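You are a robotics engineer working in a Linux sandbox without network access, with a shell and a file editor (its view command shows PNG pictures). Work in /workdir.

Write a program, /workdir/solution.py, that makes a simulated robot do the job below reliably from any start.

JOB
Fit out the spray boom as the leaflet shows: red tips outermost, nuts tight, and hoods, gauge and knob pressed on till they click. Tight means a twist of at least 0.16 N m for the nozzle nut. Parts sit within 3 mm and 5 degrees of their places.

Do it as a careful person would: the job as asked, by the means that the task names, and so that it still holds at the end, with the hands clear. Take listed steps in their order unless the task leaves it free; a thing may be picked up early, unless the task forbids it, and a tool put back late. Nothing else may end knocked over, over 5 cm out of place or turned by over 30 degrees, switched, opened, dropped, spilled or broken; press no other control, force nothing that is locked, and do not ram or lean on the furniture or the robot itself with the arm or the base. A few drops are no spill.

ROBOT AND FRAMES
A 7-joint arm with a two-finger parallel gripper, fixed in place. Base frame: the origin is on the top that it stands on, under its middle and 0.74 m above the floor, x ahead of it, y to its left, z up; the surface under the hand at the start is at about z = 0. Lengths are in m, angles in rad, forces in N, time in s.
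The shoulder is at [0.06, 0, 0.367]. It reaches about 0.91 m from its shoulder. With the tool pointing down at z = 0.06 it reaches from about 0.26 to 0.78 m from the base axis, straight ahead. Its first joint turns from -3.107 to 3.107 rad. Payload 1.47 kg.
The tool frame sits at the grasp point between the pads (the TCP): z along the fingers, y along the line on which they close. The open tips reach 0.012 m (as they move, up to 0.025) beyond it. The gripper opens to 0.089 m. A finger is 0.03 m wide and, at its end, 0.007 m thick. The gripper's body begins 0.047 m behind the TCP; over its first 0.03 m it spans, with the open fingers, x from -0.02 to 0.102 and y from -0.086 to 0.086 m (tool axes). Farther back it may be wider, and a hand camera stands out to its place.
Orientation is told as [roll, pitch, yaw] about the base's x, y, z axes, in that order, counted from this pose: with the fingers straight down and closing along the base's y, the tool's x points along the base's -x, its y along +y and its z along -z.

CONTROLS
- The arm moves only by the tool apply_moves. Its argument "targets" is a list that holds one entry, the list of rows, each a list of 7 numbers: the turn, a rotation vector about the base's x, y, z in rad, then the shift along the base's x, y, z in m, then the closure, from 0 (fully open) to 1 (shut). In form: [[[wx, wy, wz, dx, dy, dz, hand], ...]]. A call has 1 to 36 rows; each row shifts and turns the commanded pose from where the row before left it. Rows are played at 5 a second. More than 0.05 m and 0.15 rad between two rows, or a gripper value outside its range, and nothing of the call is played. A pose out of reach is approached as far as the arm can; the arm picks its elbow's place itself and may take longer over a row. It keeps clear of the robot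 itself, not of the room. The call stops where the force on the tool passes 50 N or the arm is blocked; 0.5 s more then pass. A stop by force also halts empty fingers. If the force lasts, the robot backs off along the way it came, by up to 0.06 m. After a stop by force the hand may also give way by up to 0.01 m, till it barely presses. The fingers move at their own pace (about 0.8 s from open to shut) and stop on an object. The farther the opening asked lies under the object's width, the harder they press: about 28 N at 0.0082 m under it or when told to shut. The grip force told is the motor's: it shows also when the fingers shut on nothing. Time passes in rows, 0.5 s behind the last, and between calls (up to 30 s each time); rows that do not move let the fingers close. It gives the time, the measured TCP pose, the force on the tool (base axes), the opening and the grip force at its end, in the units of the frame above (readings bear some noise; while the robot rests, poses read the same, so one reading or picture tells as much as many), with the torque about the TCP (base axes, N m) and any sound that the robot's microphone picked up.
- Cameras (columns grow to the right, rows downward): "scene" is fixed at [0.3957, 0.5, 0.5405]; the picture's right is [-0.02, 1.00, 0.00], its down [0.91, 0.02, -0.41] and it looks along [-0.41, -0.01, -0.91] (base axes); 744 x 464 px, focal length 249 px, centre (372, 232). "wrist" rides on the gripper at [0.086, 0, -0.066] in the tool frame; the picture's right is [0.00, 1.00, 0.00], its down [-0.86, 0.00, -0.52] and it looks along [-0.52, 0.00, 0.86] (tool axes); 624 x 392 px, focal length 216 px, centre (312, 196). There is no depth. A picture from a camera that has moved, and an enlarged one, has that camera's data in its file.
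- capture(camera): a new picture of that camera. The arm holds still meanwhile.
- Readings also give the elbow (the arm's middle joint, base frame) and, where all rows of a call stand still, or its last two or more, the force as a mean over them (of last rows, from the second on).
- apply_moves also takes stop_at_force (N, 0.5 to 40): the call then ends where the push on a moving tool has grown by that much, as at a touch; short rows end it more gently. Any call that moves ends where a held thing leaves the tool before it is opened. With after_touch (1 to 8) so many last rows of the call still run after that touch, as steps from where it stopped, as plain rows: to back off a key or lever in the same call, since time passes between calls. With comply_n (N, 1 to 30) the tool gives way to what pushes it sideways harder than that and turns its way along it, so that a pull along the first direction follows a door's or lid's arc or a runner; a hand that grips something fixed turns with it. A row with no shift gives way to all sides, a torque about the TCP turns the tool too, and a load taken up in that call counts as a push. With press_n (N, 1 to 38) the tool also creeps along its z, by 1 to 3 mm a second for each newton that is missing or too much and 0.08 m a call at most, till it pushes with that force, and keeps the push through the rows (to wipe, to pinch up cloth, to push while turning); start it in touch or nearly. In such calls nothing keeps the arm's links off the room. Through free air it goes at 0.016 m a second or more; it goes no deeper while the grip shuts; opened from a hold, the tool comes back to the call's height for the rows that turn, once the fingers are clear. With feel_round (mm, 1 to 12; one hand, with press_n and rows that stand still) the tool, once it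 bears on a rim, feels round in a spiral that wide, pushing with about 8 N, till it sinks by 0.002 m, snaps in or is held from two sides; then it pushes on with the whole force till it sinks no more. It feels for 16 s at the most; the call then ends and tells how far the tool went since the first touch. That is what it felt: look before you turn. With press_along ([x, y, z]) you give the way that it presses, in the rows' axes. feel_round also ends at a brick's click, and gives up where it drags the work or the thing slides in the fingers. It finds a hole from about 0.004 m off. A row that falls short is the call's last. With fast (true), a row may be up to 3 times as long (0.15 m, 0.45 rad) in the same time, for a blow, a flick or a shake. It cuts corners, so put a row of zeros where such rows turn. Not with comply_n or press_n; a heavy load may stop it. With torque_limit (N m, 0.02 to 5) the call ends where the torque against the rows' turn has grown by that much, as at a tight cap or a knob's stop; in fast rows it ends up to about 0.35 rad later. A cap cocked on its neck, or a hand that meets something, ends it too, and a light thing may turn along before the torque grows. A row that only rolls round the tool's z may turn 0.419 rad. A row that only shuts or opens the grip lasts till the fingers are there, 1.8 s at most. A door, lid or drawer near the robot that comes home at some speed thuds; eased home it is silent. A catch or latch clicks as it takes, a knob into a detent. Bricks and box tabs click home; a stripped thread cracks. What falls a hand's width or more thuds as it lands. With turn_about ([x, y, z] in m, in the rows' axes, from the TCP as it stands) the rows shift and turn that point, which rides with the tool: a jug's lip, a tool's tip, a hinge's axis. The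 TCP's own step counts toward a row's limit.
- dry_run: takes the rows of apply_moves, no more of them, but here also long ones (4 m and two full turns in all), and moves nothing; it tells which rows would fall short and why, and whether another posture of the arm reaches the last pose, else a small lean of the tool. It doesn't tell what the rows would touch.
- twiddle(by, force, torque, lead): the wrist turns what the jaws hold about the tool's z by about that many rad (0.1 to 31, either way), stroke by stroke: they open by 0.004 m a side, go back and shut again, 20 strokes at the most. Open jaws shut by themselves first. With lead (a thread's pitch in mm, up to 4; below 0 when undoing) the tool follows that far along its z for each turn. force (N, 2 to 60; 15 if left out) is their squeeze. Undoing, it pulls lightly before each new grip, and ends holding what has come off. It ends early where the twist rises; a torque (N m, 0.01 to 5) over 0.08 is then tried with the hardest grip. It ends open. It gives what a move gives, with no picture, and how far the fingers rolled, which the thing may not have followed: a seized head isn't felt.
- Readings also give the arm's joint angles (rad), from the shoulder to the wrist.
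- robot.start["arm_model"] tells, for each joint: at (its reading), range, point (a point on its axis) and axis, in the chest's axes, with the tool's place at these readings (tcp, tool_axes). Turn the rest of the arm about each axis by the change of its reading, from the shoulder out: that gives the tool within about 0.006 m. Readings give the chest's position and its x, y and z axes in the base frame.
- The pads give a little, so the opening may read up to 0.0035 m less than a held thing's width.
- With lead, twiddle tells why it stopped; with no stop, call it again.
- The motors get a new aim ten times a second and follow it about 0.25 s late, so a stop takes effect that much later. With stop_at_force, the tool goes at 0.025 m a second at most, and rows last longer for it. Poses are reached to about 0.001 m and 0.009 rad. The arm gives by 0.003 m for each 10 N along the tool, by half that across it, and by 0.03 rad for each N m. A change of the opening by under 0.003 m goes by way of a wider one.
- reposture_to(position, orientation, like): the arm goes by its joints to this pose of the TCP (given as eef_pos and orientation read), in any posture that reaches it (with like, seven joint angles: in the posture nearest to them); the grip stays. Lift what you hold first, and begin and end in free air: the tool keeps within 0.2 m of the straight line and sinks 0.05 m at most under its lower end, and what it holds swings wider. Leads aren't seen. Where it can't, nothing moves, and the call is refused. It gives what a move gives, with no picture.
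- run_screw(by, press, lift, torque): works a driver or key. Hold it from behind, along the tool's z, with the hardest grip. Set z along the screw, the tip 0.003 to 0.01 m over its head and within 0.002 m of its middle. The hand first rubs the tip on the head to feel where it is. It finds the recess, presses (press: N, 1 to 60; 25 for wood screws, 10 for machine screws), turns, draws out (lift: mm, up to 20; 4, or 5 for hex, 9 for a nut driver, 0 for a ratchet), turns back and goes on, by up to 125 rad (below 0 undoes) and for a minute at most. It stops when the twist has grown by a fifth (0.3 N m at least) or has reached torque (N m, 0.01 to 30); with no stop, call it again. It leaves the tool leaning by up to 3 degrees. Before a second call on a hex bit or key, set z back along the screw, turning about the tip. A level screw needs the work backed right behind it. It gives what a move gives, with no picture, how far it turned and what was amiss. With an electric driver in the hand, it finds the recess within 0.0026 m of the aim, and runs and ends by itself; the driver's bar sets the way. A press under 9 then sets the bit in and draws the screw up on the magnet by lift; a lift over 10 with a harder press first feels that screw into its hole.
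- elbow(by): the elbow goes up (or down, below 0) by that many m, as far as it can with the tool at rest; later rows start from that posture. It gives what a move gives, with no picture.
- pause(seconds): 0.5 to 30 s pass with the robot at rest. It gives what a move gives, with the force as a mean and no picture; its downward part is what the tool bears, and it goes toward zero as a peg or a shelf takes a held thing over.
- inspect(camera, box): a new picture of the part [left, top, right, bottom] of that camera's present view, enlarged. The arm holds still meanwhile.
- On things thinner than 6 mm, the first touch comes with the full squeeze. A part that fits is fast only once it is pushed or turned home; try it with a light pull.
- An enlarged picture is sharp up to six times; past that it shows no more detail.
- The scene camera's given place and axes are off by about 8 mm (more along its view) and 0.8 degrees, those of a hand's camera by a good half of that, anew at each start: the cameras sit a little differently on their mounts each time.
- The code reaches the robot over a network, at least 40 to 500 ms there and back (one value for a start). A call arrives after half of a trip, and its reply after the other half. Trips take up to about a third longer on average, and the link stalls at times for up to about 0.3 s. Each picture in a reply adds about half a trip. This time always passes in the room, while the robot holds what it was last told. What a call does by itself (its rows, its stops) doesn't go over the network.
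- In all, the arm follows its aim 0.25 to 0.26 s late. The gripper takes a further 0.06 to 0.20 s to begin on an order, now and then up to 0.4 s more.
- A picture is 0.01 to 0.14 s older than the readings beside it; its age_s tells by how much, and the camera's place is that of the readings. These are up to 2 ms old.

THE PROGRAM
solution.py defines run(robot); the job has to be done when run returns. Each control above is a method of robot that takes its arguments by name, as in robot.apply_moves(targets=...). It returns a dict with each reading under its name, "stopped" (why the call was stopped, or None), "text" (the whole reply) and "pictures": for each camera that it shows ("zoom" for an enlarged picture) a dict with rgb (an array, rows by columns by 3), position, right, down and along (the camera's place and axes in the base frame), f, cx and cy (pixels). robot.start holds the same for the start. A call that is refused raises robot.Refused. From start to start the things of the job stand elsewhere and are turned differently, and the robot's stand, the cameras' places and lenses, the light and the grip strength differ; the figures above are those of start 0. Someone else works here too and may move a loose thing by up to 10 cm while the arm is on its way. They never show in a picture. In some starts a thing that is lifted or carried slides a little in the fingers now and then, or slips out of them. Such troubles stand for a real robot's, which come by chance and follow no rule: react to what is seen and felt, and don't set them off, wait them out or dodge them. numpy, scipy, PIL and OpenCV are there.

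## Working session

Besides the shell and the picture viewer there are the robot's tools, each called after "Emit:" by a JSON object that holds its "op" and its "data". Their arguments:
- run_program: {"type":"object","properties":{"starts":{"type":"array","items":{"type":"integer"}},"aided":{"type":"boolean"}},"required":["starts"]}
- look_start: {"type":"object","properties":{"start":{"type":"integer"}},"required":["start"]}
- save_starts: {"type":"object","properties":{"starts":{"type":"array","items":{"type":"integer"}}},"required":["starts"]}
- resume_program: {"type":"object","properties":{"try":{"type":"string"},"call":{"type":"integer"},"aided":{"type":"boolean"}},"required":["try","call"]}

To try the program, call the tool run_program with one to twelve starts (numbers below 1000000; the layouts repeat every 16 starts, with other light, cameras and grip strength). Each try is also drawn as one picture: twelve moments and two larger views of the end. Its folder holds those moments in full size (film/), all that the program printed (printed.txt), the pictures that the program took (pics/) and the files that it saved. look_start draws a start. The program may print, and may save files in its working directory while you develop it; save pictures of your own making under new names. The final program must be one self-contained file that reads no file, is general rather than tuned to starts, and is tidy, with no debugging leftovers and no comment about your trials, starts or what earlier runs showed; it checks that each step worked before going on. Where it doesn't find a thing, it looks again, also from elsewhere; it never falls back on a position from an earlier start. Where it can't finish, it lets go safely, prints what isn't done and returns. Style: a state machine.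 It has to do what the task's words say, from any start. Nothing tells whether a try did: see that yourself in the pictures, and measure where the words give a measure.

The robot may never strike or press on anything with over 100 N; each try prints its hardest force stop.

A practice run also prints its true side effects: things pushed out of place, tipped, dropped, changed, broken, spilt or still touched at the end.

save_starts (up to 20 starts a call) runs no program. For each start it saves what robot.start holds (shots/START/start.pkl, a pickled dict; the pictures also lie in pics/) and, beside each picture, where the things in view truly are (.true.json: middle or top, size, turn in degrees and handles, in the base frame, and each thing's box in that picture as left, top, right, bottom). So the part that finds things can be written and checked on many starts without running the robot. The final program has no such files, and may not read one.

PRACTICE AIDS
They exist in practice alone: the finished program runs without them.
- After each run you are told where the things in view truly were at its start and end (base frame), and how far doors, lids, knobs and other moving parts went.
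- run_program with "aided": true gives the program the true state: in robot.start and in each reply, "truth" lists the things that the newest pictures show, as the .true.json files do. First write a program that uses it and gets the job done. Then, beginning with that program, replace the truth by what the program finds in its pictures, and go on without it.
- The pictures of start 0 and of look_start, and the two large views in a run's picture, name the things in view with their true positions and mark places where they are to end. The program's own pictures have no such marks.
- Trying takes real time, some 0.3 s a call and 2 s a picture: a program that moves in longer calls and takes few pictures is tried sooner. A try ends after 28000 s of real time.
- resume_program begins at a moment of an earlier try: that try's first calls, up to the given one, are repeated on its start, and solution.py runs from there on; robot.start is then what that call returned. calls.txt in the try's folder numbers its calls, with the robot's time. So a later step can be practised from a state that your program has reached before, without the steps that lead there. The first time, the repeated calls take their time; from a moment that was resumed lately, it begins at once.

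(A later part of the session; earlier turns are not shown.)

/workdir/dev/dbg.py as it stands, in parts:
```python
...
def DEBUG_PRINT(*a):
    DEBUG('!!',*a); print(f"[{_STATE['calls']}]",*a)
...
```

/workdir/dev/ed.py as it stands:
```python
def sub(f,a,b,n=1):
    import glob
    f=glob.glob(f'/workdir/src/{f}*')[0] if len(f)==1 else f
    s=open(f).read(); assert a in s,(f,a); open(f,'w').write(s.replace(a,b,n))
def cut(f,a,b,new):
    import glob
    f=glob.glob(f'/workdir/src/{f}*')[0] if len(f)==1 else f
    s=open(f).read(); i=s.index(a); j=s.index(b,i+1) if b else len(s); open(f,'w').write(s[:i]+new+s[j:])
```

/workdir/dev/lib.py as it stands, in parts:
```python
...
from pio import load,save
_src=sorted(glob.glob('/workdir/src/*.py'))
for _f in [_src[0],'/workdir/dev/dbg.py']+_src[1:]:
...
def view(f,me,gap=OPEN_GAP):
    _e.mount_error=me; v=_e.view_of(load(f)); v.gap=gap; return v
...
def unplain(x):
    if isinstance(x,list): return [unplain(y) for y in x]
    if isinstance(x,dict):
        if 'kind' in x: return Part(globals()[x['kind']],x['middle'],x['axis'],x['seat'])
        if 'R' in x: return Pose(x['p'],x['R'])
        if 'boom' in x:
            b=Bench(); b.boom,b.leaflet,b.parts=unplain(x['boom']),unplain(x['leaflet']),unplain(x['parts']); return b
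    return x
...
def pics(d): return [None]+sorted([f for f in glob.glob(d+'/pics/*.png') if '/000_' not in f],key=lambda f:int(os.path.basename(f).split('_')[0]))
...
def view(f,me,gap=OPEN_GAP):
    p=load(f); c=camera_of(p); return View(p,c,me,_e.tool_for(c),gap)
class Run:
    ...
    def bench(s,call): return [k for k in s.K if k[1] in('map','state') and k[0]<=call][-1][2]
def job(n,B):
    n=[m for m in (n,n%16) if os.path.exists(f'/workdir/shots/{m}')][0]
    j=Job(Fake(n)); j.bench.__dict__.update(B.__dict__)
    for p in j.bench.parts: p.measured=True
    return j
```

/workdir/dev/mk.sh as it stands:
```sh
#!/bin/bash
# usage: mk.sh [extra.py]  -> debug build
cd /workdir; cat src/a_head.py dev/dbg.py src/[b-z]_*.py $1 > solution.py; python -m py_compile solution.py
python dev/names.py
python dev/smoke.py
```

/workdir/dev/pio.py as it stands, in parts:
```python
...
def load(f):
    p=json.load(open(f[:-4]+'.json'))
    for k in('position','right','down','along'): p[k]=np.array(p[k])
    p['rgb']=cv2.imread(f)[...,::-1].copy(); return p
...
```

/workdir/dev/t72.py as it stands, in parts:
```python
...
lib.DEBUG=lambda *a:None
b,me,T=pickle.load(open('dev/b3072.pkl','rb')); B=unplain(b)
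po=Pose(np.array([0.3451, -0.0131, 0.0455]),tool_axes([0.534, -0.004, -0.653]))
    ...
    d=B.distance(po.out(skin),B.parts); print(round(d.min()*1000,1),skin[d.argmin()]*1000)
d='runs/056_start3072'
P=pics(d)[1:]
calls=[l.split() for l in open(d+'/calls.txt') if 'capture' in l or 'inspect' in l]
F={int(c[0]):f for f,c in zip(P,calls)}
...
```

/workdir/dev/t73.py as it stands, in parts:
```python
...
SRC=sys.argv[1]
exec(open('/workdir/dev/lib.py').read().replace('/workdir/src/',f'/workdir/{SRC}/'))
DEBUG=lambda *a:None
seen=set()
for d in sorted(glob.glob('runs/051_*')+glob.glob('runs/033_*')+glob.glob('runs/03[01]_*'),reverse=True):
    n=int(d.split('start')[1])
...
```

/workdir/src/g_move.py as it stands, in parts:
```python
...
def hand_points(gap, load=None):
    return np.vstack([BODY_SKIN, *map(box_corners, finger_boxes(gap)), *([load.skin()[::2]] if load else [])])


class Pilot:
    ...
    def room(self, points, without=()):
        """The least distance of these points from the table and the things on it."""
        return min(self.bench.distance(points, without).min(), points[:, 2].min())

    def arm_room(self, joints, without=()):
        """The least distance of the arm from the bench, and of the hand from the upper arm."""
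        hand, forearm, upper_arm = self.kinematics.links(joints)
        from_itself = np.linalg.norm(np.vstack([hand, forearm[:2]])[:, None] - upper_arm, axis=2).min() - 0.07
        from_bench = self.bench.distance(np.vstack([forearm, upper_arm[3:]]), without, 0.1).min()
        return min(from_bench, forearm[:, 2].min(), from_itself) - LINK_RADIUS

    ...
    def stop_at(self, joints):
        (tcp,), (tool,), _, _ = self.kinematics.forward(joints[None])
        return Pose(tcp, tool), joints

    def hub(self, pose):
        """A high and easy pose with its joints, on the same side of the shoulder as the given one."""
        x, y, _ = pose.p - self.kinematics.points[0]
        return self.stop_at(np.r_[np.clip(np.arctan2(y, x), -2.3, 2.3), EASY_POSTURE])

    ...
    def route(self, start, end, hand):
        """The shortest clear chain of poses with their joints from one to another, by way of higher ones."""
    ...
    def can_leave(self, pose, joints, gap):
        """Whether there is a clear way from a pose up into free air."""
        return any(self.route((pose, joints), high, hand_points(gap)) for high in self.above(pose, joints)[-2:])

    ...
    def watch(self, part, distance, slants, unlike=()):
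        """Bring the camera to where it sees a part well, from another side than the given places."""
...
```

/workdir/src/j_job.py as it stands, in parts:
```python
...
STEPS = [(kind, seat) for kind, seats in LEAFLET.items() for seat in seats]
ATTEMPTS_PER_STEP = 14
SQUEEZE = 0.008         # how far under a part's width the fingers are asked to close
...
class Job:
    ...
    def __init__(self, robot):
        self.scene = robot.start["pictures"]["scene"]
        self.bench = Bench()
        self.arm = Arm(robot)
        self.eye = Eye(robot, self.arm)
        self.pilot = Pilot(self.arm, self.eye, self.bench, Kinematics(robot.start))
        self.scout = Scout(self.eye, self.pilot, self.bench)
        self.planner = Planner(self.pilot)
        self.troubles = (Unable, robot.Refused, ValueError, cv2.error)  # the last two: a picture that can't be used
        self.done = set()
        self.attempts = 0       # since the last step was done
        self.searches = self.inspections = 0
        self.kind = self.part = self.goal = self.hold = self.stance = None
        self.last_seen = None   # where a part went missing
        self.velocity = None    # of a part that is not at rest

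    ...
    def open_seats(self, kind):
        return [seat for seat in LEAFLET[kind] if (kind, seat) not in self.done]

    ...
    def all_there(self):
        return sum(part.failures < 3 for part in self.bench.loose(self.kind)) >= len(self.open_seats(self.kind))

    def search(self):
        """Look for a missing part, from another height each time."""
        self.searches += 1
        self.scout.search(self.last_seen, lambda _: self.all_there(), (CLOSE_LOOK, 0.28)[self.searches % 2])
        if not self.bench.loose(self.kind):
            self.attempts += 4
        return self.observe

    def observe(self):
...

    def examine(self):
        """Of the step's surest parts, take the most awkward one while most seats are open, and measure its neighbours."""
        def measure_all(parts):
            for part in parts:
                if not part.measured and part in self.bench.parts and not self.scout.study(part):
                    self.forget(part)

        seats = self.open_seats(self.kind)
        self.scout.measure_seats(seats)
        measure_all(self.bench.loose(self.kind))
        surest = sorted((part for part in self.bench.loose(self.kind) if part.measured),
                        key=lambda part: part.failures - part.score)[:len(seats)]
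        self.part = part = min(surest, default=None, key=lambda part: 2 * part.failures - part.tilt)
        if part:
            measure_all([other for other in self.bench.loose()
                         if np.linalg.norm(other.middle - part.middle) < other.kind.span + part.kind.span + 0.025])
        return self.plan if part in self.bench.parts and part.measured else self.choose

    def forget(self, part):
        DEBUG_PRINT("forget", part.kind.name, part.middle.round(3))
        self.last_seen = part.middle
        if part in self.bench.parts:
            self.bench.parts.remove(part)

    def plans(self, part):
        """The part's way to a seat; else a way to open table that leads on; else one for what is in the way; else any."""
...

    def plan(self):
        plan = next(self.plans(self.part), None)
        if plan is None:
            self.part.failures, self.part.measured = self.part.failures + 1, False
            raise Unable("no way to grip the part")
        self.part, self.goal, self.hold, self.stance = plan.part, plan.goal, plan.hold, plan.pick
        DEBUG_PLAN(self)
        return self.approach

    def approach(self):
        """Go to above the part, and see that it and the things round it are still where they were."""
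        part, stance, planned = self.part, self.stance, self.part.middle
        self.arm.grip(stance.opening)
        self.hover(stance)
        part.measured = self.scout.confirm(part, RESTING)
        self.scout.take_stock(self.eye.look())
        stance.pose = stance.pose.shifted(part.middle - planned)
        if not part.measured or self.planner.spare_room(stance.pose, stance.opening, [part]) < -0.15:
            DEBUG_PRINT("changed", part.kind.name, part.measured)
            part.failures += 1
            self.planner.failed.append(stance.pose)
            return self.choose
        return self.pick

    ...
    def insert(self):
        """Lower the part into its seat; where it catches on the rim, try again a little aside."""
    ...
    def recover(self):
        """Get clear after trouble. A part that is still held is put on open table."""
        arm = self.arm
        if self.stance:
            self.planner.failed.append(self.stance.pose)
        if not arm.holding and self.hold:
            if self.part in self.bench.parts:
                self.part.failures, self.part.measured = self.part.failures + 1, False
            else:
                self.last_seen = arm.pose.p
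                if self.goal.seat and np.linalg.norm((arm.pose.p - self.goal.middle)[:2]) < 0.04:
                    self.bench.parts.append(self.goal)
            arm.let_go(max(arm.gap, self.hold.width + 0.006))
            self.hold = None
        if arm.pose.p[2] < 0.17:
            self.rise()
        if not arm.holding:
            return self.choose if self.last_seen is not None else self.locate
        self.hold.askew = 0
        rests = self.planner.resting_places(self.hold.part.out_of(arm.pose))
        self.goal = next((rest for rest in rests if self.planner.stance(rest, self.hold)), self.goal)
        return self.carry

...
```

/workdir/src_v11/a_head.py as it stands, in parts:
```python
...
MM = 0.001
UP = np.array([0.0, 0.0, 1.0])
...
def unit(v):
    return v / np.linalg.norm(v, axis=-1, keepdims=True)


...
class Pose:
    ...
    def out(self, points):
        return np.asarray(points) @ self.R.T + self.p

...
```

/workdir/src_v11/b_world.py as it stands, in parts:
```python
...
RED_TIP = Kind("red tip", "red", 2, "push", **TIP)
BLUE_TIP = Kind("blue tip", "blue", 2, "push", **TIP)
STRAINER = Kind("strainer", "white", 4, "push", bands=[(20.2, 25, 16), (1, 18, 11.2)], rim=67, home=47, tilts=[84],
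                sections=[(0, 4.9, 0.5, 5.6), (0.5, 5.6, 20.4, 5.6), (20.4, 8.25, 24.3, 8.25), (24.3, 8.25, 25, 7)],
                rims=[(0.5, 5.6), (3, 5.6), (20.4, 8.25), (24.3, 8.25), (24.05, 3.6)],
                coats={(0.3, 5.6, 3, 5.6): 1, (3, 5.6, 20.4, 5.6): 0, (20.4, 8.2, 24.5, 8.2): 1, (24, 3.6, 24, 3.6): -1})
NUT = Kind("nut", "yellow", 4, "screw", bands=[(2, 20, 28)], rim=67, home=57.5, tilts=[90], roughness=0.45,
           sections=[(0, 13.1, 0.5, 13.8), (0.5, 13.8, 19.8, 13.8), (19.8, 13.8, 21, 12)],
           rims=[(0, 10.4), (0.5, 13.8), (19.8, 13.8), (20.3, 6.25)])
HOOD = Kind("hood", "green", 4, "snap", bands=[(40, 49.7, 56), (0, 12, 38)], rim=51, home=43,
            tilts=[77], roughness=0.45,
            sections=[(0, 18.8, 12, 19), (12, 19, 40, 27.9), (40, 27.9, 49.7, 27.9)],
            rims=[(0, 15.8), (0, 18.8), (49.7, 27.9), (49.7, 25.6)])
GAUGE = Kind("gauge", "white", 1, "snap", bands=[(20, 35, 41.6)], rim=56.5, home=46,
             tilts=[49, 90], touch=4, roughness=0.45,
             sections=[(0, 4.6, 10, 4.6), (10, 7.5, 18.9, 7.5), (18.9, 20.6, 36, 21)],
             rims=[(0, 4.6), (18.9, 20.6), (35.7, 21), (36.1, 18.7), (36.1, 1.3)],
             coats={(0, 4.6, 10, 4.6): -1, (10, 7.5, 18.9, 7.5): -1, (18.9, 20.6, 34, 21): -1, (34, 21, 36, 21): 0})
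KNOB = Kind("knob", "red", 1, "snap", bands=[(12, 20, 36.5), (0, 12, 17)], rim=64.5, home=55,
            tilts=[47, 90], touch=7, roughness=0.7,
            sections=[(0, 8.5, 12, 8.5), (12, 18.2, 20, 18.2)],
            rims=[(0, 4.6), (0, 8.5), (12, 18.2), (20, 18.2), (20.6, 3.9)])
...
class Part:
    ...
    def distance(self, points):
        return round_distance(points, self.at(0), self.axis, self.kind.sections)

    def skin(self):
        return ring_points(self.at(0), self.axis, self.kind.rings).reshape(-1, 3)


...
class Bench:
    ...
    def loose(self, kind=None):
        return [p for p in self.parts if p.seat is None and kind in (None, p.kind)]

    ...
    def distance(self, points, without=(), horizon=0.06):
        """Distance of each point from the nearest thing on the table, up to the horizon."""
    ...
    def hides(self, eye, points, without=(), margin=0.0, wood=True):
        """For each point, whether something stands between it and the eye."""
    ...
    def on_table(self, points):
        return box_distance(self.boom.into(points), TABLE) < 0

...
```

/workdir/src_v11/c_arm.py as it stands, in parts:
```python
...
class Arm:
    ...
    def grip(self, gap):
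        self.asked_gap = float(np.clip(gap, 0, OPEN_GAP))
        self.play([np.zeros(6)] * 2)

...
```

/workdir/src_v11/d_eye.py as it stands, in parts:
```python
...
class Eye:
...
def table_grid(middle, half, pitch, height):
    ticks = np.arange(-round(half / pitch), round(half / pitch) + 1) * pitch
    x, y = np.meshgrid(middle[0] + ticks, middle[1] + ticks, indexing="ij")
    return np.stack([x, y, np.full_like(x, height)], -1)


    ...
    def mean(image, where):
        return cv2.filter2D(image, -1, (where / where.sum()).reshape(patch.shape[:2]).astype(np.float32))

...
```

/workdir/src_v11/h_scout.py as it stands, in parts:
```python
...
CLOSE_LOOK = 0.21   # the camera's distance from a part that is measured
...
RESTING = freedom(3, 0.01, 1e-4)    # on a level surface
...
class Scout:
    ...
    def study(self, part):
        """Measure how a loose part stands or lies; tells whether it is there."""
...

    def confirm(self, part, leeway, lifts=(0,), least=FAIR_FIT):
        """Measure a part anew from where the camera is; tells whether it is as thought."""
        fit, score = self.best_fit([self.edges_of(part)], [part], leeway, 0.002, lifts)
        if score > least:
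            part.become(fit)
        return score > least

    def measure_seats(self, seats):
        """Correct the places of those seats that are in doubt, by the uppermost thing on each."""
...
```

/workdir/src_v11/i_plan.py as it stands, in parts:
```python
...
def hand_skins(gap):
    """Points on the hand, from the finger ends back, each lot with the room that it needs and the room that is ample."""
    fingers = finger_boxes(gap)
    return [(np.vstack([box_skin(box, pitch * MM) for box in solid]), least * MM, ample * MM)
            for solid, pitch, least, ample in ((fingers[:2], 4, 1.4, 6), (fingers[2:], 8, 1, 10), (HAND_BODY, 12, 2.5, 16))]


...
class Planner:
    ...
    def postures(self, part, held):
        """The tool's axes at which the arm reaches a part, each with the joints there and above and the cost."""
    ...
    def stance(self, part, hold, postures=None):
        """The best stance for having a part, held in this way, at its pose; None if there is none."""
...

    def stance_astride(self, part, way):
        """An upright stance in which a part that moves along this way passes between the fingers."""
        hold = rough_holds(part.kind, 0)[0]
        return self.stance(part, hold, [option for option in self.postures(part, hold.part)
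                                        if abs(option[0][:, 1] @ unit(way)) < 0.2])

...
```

```bash
cd /workdir && export OMP_NUM_THREADS=1 OPENBLAS_NUM_THREADS=1; cat > dev/t74.py <<'E'
# random looks near the stand: least room along the legs, and dead ends
import sys,glob
SRC=sys.argv[1]
exec(open('/workdir/dev/lib.py').read().replace('/workdir/src/',f'/workdir/{SRC}/'))
DEBUG=lambda *a:None
rng=np.random.default_rng(1)
for d in ['b']+sorted(glob.glob('runs/051_*'))[:9:2]:
    if d=='b': n=3072; B=unplain(pickle.load(open('dev/b3072.pkl','rb'))[0])
    else: n=int(d.split('start')[1]); B=Run(d).B
    j=job(n,B); P=j.pilot; A=j.arm; t0=time.time(); A.gap=.018
    A.pose,A.joints=P.hub(A.pose); legs=[0]; tight=[]; ok=0; dead=0
    def swing(goal,joints,start):
        h=hand_points(A.gap); qs=np.linspace(start,joints,40); R=[P.room(P.stop_at(q)[0].out(h)) for q in qs]
        if min(R)<.55*min(R[0],R[-1],.03): tight.append((round(R[0]*1e3),round(min(R)*1e3),round(R[-1]*1e3)))
        A.pose,A.joints=goal,joints; legs[0]+=1
    P.swing=swing; A.line=lambda *a,**k:None
    cells=B.boom.out(table_grid((0,0),.68,.02,.02).reshape(-1,3)); cells=cells[B.on_table(cells)&(B.distance(cells,B.loose())>.006)&(np.linalg.norm(cells,axis=1)<.36)&(unit(cells)[:,0]>-.9)]
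    for c in cells[rng.permutation(len(cells))[:50]]:
        ok+=P.watch(Part(RED_TIP,c),.21,(0,.35,.6)); dead+=not P.can_leave(A.pose,A.joints,A.gap)
    print(n%16,ok,'dead',dead,legs[0],round(time.time()-t0),tight,flush=True)
E
(timeout 400 python dev/t74.py src_v11 > /tmp/o1 2>&1 & timeout 400 python dev/t74.py src > /tmp/o2 2>&1; wait); cat /tmp/o1; echo; cat /tmp/o2
```

```text
0 46 dead 0 49 5 []
4 48 dead 0 50 5 []
6 49 dead 0 50 4 []
8 46 dead 0 57 5 []
10 45 dead 1 48 4 []
12 48 dead 0 49 4 []

0 46 dead 0 49 5 []
4 48 dead 0 50 5 []
6 49 dead 0 50 4 []
8 46 dead 0 57 6 []
10 45 dead 1 48 5 []
12 48 dead 0 49 5 []
```

```bash
cd /workdir && export OMP_NUM_THREADS=1 OPENBLAS_NUM_THREADS=1; cat > dev/t75.py <<'E'
import sys,glob
SRC=sys.argv[1]
exec(open('/workdir/dev/lib.py').read().replace('/workdir/src/',f'/workdir/{SRC}/'))
DEBUG=lambda *a:None
b,me,T=pickle.load(open('dev/b3072.pkl','rb')); B=unplain(b)
d='runs/056_start3072'
P=pics(d)[1:]
calls=[l.split() for l in open(d+'/calls.txt') if 'capture' in l or 'inspect' in l]
F={int(c[0]):f for f,c in zip(P,calls)}
j=job(3072,B); pil=j.pilot; h=hand_points(.018)
po=view(F[489],me).tool
end=pil.stop_at(np.array([1.097,-0.236,0.016,2.759,-0.074,0.796,2.767]))
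for s in pil.kinematics.postures([po]):
    print('start',s[1],pil.arm_room(s[1]))
    r=pil.route(s,end,h); q=s[1]
    for p,qq in r:
        print(p.p,qq,pil.arm_room(qq),min(pil.room(pil.stop_at(x)[0].out(h)) for x in np.linspace(q,qq,60))); q=qq
q491=np.array([-0.791, 1.044, 1.744, 2.559, 2.47, -1.368, 0.483]); q=q491
for p,qq in pil.route(pil.stop_at(q491),end,h):
    print('from 491',p.p,qq,min(pil.room(pil.stop_at(x)[0].out(h)) for x in np.linspace(q,qq,60))); q=qq
E
python dev/t75.py src_v11; python dev/t75.py src
```

```text
start [ 0.5099 -0.2332 -0.0034  2.949   0.0603  0.8904  2.4723] 0.04744703681504188
[0.1909 0.243  0.1739] [ 1.097 -0.236  0.016  2.759 -0.074  0.796  2.767] 0.05 0.028406149960116093
start [ 1.5324  0.8485 -1.2635  2.5667 -2.3111 -1.0531 -1.6471] 0.04744703681504166
[0.3643 0.1924 0.32  ] [ 1.6772  0.8423 -1.731   1.9762 -2.3002 -1.4169 -1.4285] 0.05 0.028406149960116072
[0.1909 0.243  0.1739] [ 1.097 -0.236  0.016  2.759 -0.074  0.796  2.767] 0.05 0.06
start [-0.5843  0.9313  1.3219  2.5664  2.309  -1.0548  0.4016] 0.04744703681504174
[0.1895 0.0819 0.2297] [-0.7329  1.3501  1.8184  2.5988  2.359  -1.5534  0.7366] 0.008687866879917308 0.028406149960115885
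[0.1909 0.243  0.1739] [ 1.097 -0.236  0.016  2.759 -0.074  0.796  2.767] 0.05 0.013087406188574483
from 491 [0.3652 0.1909 0.32  ] [-0.5535  0.844   1.731   1.9757  2.2989 -1.4178  0.2974] 0.05089921522214708
from 491 [0.1909 0.243  0.1739] [ 1.097 -0.236  0.016  2.759 -0.074  0.796  2.767] 0.06
start [ 0.5099 -0.2332 -0.0034  2.949   0.0603  0.8904  2.4723] 0.04744703681504188
[0.1909 0.243  0.1739] [ 1.097 -0.236  0.016  2.759 -0.074  0.796  2.767] 0.05 0.028406149960116093
start [ 1.5324  0.8485 -1.2635  2.5667 -2.3111 -1.0531 -1.6471] 0.04744703681504166
[0.3643 0.1924 0.32  ] [ 1.6772  0.8423 -1.731   1.9762 -2.3002 -1.4169 -1.4285] 0.05 0.028406149960116072
[0.1909 0.243  0.1739] [ 1.097 -0.236  0.016  2.759 -0.074  0.796  2.767] 0.05 0.06
start [-0.5843  0.9313  1.3219  2.5664  2.309  -1.0548  0.4016] 0.04744703681504174
[0.3643 0.1924 0.32  ] [-0.5488  0.8427  1.7302  1.9755  2.3    -1.4169  0.3017] 0.05 0.028406149960115885
[0.1909 0.243  0.1739] [ 1.097 -0.236  0.016  2.759 -0.074  0.796  2.767] 0.05 0.06
from 491 [0.3652 0.1909 0.32  ] [-0.5535  0.844   1.731   1.9757  2.2989 -1.4178  0.2974] 0.05089921522214708
from 491 [0.1909 0.243  0.1739] [ 1.097 -0.236  0.016  2.759 -0.074  0.796  2.767] 0.06
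```

```bash
cd /workdir && export OMP_NUM_THREADS=1 OPENBLAS_NUM_THREADS=1; python - <<'E'
import sys; sys.path.insert(0,'dev')
from ed import *
sub('j','ATTEMPTS_PER_STEP = 14','ATTEMPTS_PER_STEP = 24')
sub('j','''        """Look for a missing part, from another height each time."""
        self.searches += 1
        self.scout.search(self.last_seen, lambda _: self.all_there(), (CLOSE_LOOK, 0.28)[self.searches % 2])
        if not self.bench.loose(self.kind):
            self.attempts += 4
        return self.observe
''','''        """Look for a missing part, from another height each time. If none turns up, the doubtful ones are tried anew."""
        self.searches += 1
        self.scout.search(self.last_seen, lambda _: self.all_there(), (CLOSE_LOOK, 0.28)[self.searches % 2])
        if not self.bench.loose(self.kind):
            self.attempts += 6
        elif not self.all_there():
            for part in self.bench.loose(self.kind):
                part.failures = min(part.failures, 1)
        return self.observe
''')
cut('j','    def examine(self):','    def forget(self','''    def measure_all(self, parts):
        for part in parts:
            if not part.measured and part in self.bench.parts and not self.scout.study(part):
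                self.forget(part)

    def examine(self):
        """Of the step's surest parts, take the most awkward one while most seats are open."""
        seats = self.open_seats(self.kind)
        self.scout.measure_seats(seats)
        self.measure_all(self.bench.loose(self.kind))
        surest = sorted((part for part in self.bench.loose(self.kind) if part.measured),
                        key=lambda part: part.failures - part.score)[:len(seats)]
        if not surest:
            return self.choose
        self.part = part = min(surest, key=lambda part: 2 * part.failures - part.tilt)
        self.neighbours = [other for other in self.bench.loose()
                           if np.linalg.norm(other.middle - part.middle) < other.kind.span + part.kind.span + 0.025]
        return self.examine_neighbours

    def examine_neighbours(self):
        self.measure_all(self.neighbours)
        return self.plan if self.part in self.bench.parts and self.part.measured else self.choose

''')
sub('j','''    def plan(self):
        plan = next(self.plans(self.part), None)
''','''    def plan(self):
        """Choose the grip. Whatever the hand would pass closely has to be measured first."""
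        plan = next(self.plans(self.part), None)
''')
sub('j','''        self.part, self.goal, self.hold, self.stance = plan.part''','''        close = [other for other in self.planner.passed_closely(plan.pick)
                 if not other.measured and other not in self.neighbours]
        if close:
            DEBUG_PRINT("close", [other.kind.name for other in close])
            self.neighbours += close
            return self.examine_neighbours
        self.part, self.goal, self.hold, self.stance = plan.part''')
sub('j','''        self.last_seen = None ''','''        self.neighbours = []    # of the part, as far as they matter to its grip
        self.last_seen = None ''')
sub('i','''    def stance_astride(self''','''    def passed_closely(self, stance):
        """The loose parts that the hand comes near on its way to a stance."""
        hand = np.vstack([stance.pose.out(skin) + shift for skin, _, _ in hand_skins(round(stance.opening, 3))
                          for shift in (0, stance.way[0])])
        return [part for part in self.bench.loose() if part.distance(hand).min() < 0.005 + 0.4 * part.kind.span]

    def stance_astride(self''')
sub('j','''        part.measured = self.scout.confirm(part, RESTING)
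''','''        part.measured = self.scout.is_hidden(part) or self.scout.confirm(part, RESTING)
''')
sub('h','''    def confirm(self''','''    def is_hidden(self, part):
        """Whether other things cover most of a part from where the camera is."""
        camera = self.pilot.arm.pose.out(self.eye.mount.p)
        return self.bench.hides(camera, part.skin() + 2 * MM * UP, [part]).mean() > 0.6

    def confirm(self''')
E
sed -n '/^class Edges/,/^def /p' src/f_fit.py | head -70; cat dev/x_drop.py | head -60
```

```text
class Edges:
    """The edges in a close picture of a part: those of any kind, and those where its colour begins."""

    def __init__(self, view, bench, part):
        self.view, self.bench, self.without = view, bench, [part]
        image = np.log(cv2.GaussianBlur(view.rgb.astype(np.float32), (0, 0), 1.1) + 25)
        self.tint = np.float32(TINTS[part.kind.colour])
        self.slopes = x, y = [cv2.Sobel(image, cv2.CV_32F, n, 1 - n, scale=1 / 8) for n in (1, 0)]
        grain = np.stack([(x * x - y * y).sum(2), 2 * (x * y).sum(2)], 2) / ((x * x + y * y).sum(2) + 0.03 ** 2)[..., None]
        tint = np.stack([x @ self.tint, y @ self.tint], 2)
        size = np.linalg.norm(tint, axis=2, keepdims=True)
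        grain = np.dstack([grain, tint * size / (size ** 2 + 0.03 ** 2)])
        self.grain = cv2.GaussianBlur(grain, (0, 0), 3) - 0.7 * cv2.GaussianBlur(grain, (0, 0), 9)

    def outline(self, part):
        """The outline's points, the normals in space and in the picture, and how the tone changes along these."""
        view = self.view
        points, directions = outline(part, view.camera.p)
        normals = unit(np.cross(directions, points - view.camera.p) + 1e-12)
        sides = points + np.array([-1, 1])[:, None, None] * 2 * part.kind.roughness * normals
        pixels, tones = view.pixels(sides), view.sample(paint(view, part, part.kind.coats), sides)
        flat, change = unit(pixels[1] - pixels[0] + 1e-9), np.sign(np.round(tones[1] - tones[0]))
        white_on_white = (tones.min(0) > 0.5) & (part.kind.colour == "white")
        return [values[~white_on_white] for values in (points, normals, flat, change)]

    def sweep(self, part, shifts):
        """How well the part's outline lies on edges, for each of many shifts."""
        points, _, flat, change = self.outline(part)
        moves = self.view.pixels(part.middle + shifts) - self.view.pixels(part.middle)
        _, distinct, same_as = np.unique(np.round(moves / 3) @ [1, 1000], return_index=True, return_inverse=True)
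        places = self.view.pixels(points).astype(np.float32) + moves[distinct].astype(np.float32)[:, None]
        grain = cv2.remap(self.grain, places, None, cv2.INTER_NEAREST).reshape(len(distinct), -1)
        x, y = flat.T
        pattern = np.stack([x * x - y * y, 2 * x * y, 2 * change * x, 2 * change * y], 1)
        return (grain @ pattern.astype(np.float32).ravel())[same_as] / len(points)

    def match(self, part, reach):
        """For each point of the outline: its normal, the way to the nearest edge, that edge's worth, and whether it shows."""
        view = self.view
        points, normals, flat, change = self.outline(part)
        lifted = points + 4 * MM * unit(view.camera.p - points)
        shown = view.shows(points) & ~view.behind_hand(points, 0) & ~self.bench.hides(view.camera.p, lifted, self.without)
        offsets = np.linspace(-2.5 * reach, 2.5 * reach, 41)
        x, y = (view.sample(slope, points[:, None] + offsets[:, None] * normals[:, None]) for slope in self.slopes)
        nx, ny = flat.T[:, :, None, None]
        over, along = x * nx + y * ny, x * ny - y * nx
        steepness = np.linalg.norm(over, axis=2) + 1e-9
        right_way = np.clip(3 * change[:, None] * (over @ self.tint) / steepness, 0, 1) + (change[:, None] == 0)
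        strength = right_way * np.maximum(steepness - 1.5 * np.linalg.norm(along, axis=2), 0)
        peak = (strength[:, 1:-1] >= strength[:, :-2]) & (strength[:, 1:-1] > strength[:, 2:])
        worth = (strength ** 2 / (strength ** 2 + 0.022 ** 2) * np.exp(-0.5 * (offsets / reach) ** 2))[:, 1:-1] * peak
        return points, normals, offsets[1 + worth.argmax(1)], worth.max(1) * shown, shown


def refine(edges, guess, freedom, doubt=1.5):


class DropJob(Job):
    """practice harness: lets the first part of each kind go in mid-air, to exercise the recovery"""
    dropped=None
    def carry(self):
        if self.dropped is None:
            self.dropped=[]; self.rng=np.random.default_rng(int(self.scene['rgb'].sum()))
        if self.goal.seat and self.dropped.count(self.kind)<DROPS.get(self.kind,0) and getattr(self,'step_dropped',-1)!=len(self.done):
            self.dropped.append(self.kind); self.step_dropped=len(self.done); u=self.rng.random()
            if u>.75: Job.carry(self)
            elif u>.3:
                s=self.planner.stance(self.goal,self.hold.squared())
                route=self.pilot.route((self.arm.pose,self.arm.joints),(s.pose.shifted(sum(s.way)),s.joints),hand_points(self.arm.gap,self.hold.part))
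                qs=[self.arm.joints]+[q for _,q in route]; i=int(np.argmax([abs(b-a).max() for a,b in zip(qs,qs[1:])]))
                for stop in route[:i]: self.pilot.swing(*stop,self.arm.joints)
                q=qs[i]+self.rng.uniform(.1,.9)*(qs[i+1]-qs[i]); (t,),(R,),_,_=self.pilot.kinematics.forward(q[None]); self.pilot.swing(Pose(t,R),q,self.arm.joints)
            DEBUG('TESTDROP',self.kind.name,self.bench.boom.into(self.arm.pose.p))
            self.arm.let_go(self.arm.gap+.008); self.arm.grip(self.hold.width-self.hold.slack-SQUEEZE)
            raise Unable('test drop')
        return Job.carry(self)
    def choose(self):
        if self.attempts>=9 and self.kind and not self.arm.holding:
            seat=self.open_seats(self.kind)[-1]; DEBUG_PRINT('GIVE UP',self.kind.name)
            self.done|={s for s in STEPS if s[1]==seat}; self.attempts=0
        return Job.choose(self)
    def inspect(self): return self.finish

DROPS={STRAINER:1,RED_TIP:1,BLUE_TIP:1,NUT:3,HOOD:1,GAUGE:1,KNOB:1}
def run(robot):
    global print
    import builtins; _print=builtins.print
    print=lambda *a,**k: _print(*a,**k) if k or any(w in str(a) for w in ('GIVE','Not done','fitted')) else None
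    DropJob(DEBUG_ROBOT(robot)).run()
```

```bash
cd /workdir && export OMP_NUM_THREADS=1 OPENBLAS_NUM_THREADS=1; python - <<'E'
import sys; sys.path.insert(0,'dev')
from ed import *
sub('j','''            self.planner.failed.append(self.stance.pose)
        if not arm.holding and self.hold:''','''            self.planner.failed.append(self.stance.pose)
            for other in self.planner.passed_closely(self.stance):
                other.measured = False
        if not arm.holding and self.hold:''')
sub('dev/x_drop.py','self.attempts>=9','self.attempts>=14')
sub('dev/x_drop.py','DROPS={STRAINER:1,RED_TIP:1,BLUE_TIP:1,NUT:3,HOOD:1,GAUGE:1,KNOB:1}','DROPS={STRAINER:1,RED_TIP:1,BLUE_TIP:1,NUT:1,HOOD:1,GAUGE:1,KNOB:1}')
E
dev/mk.sh dev/x_drop.py
```

```text
smoke ok
```

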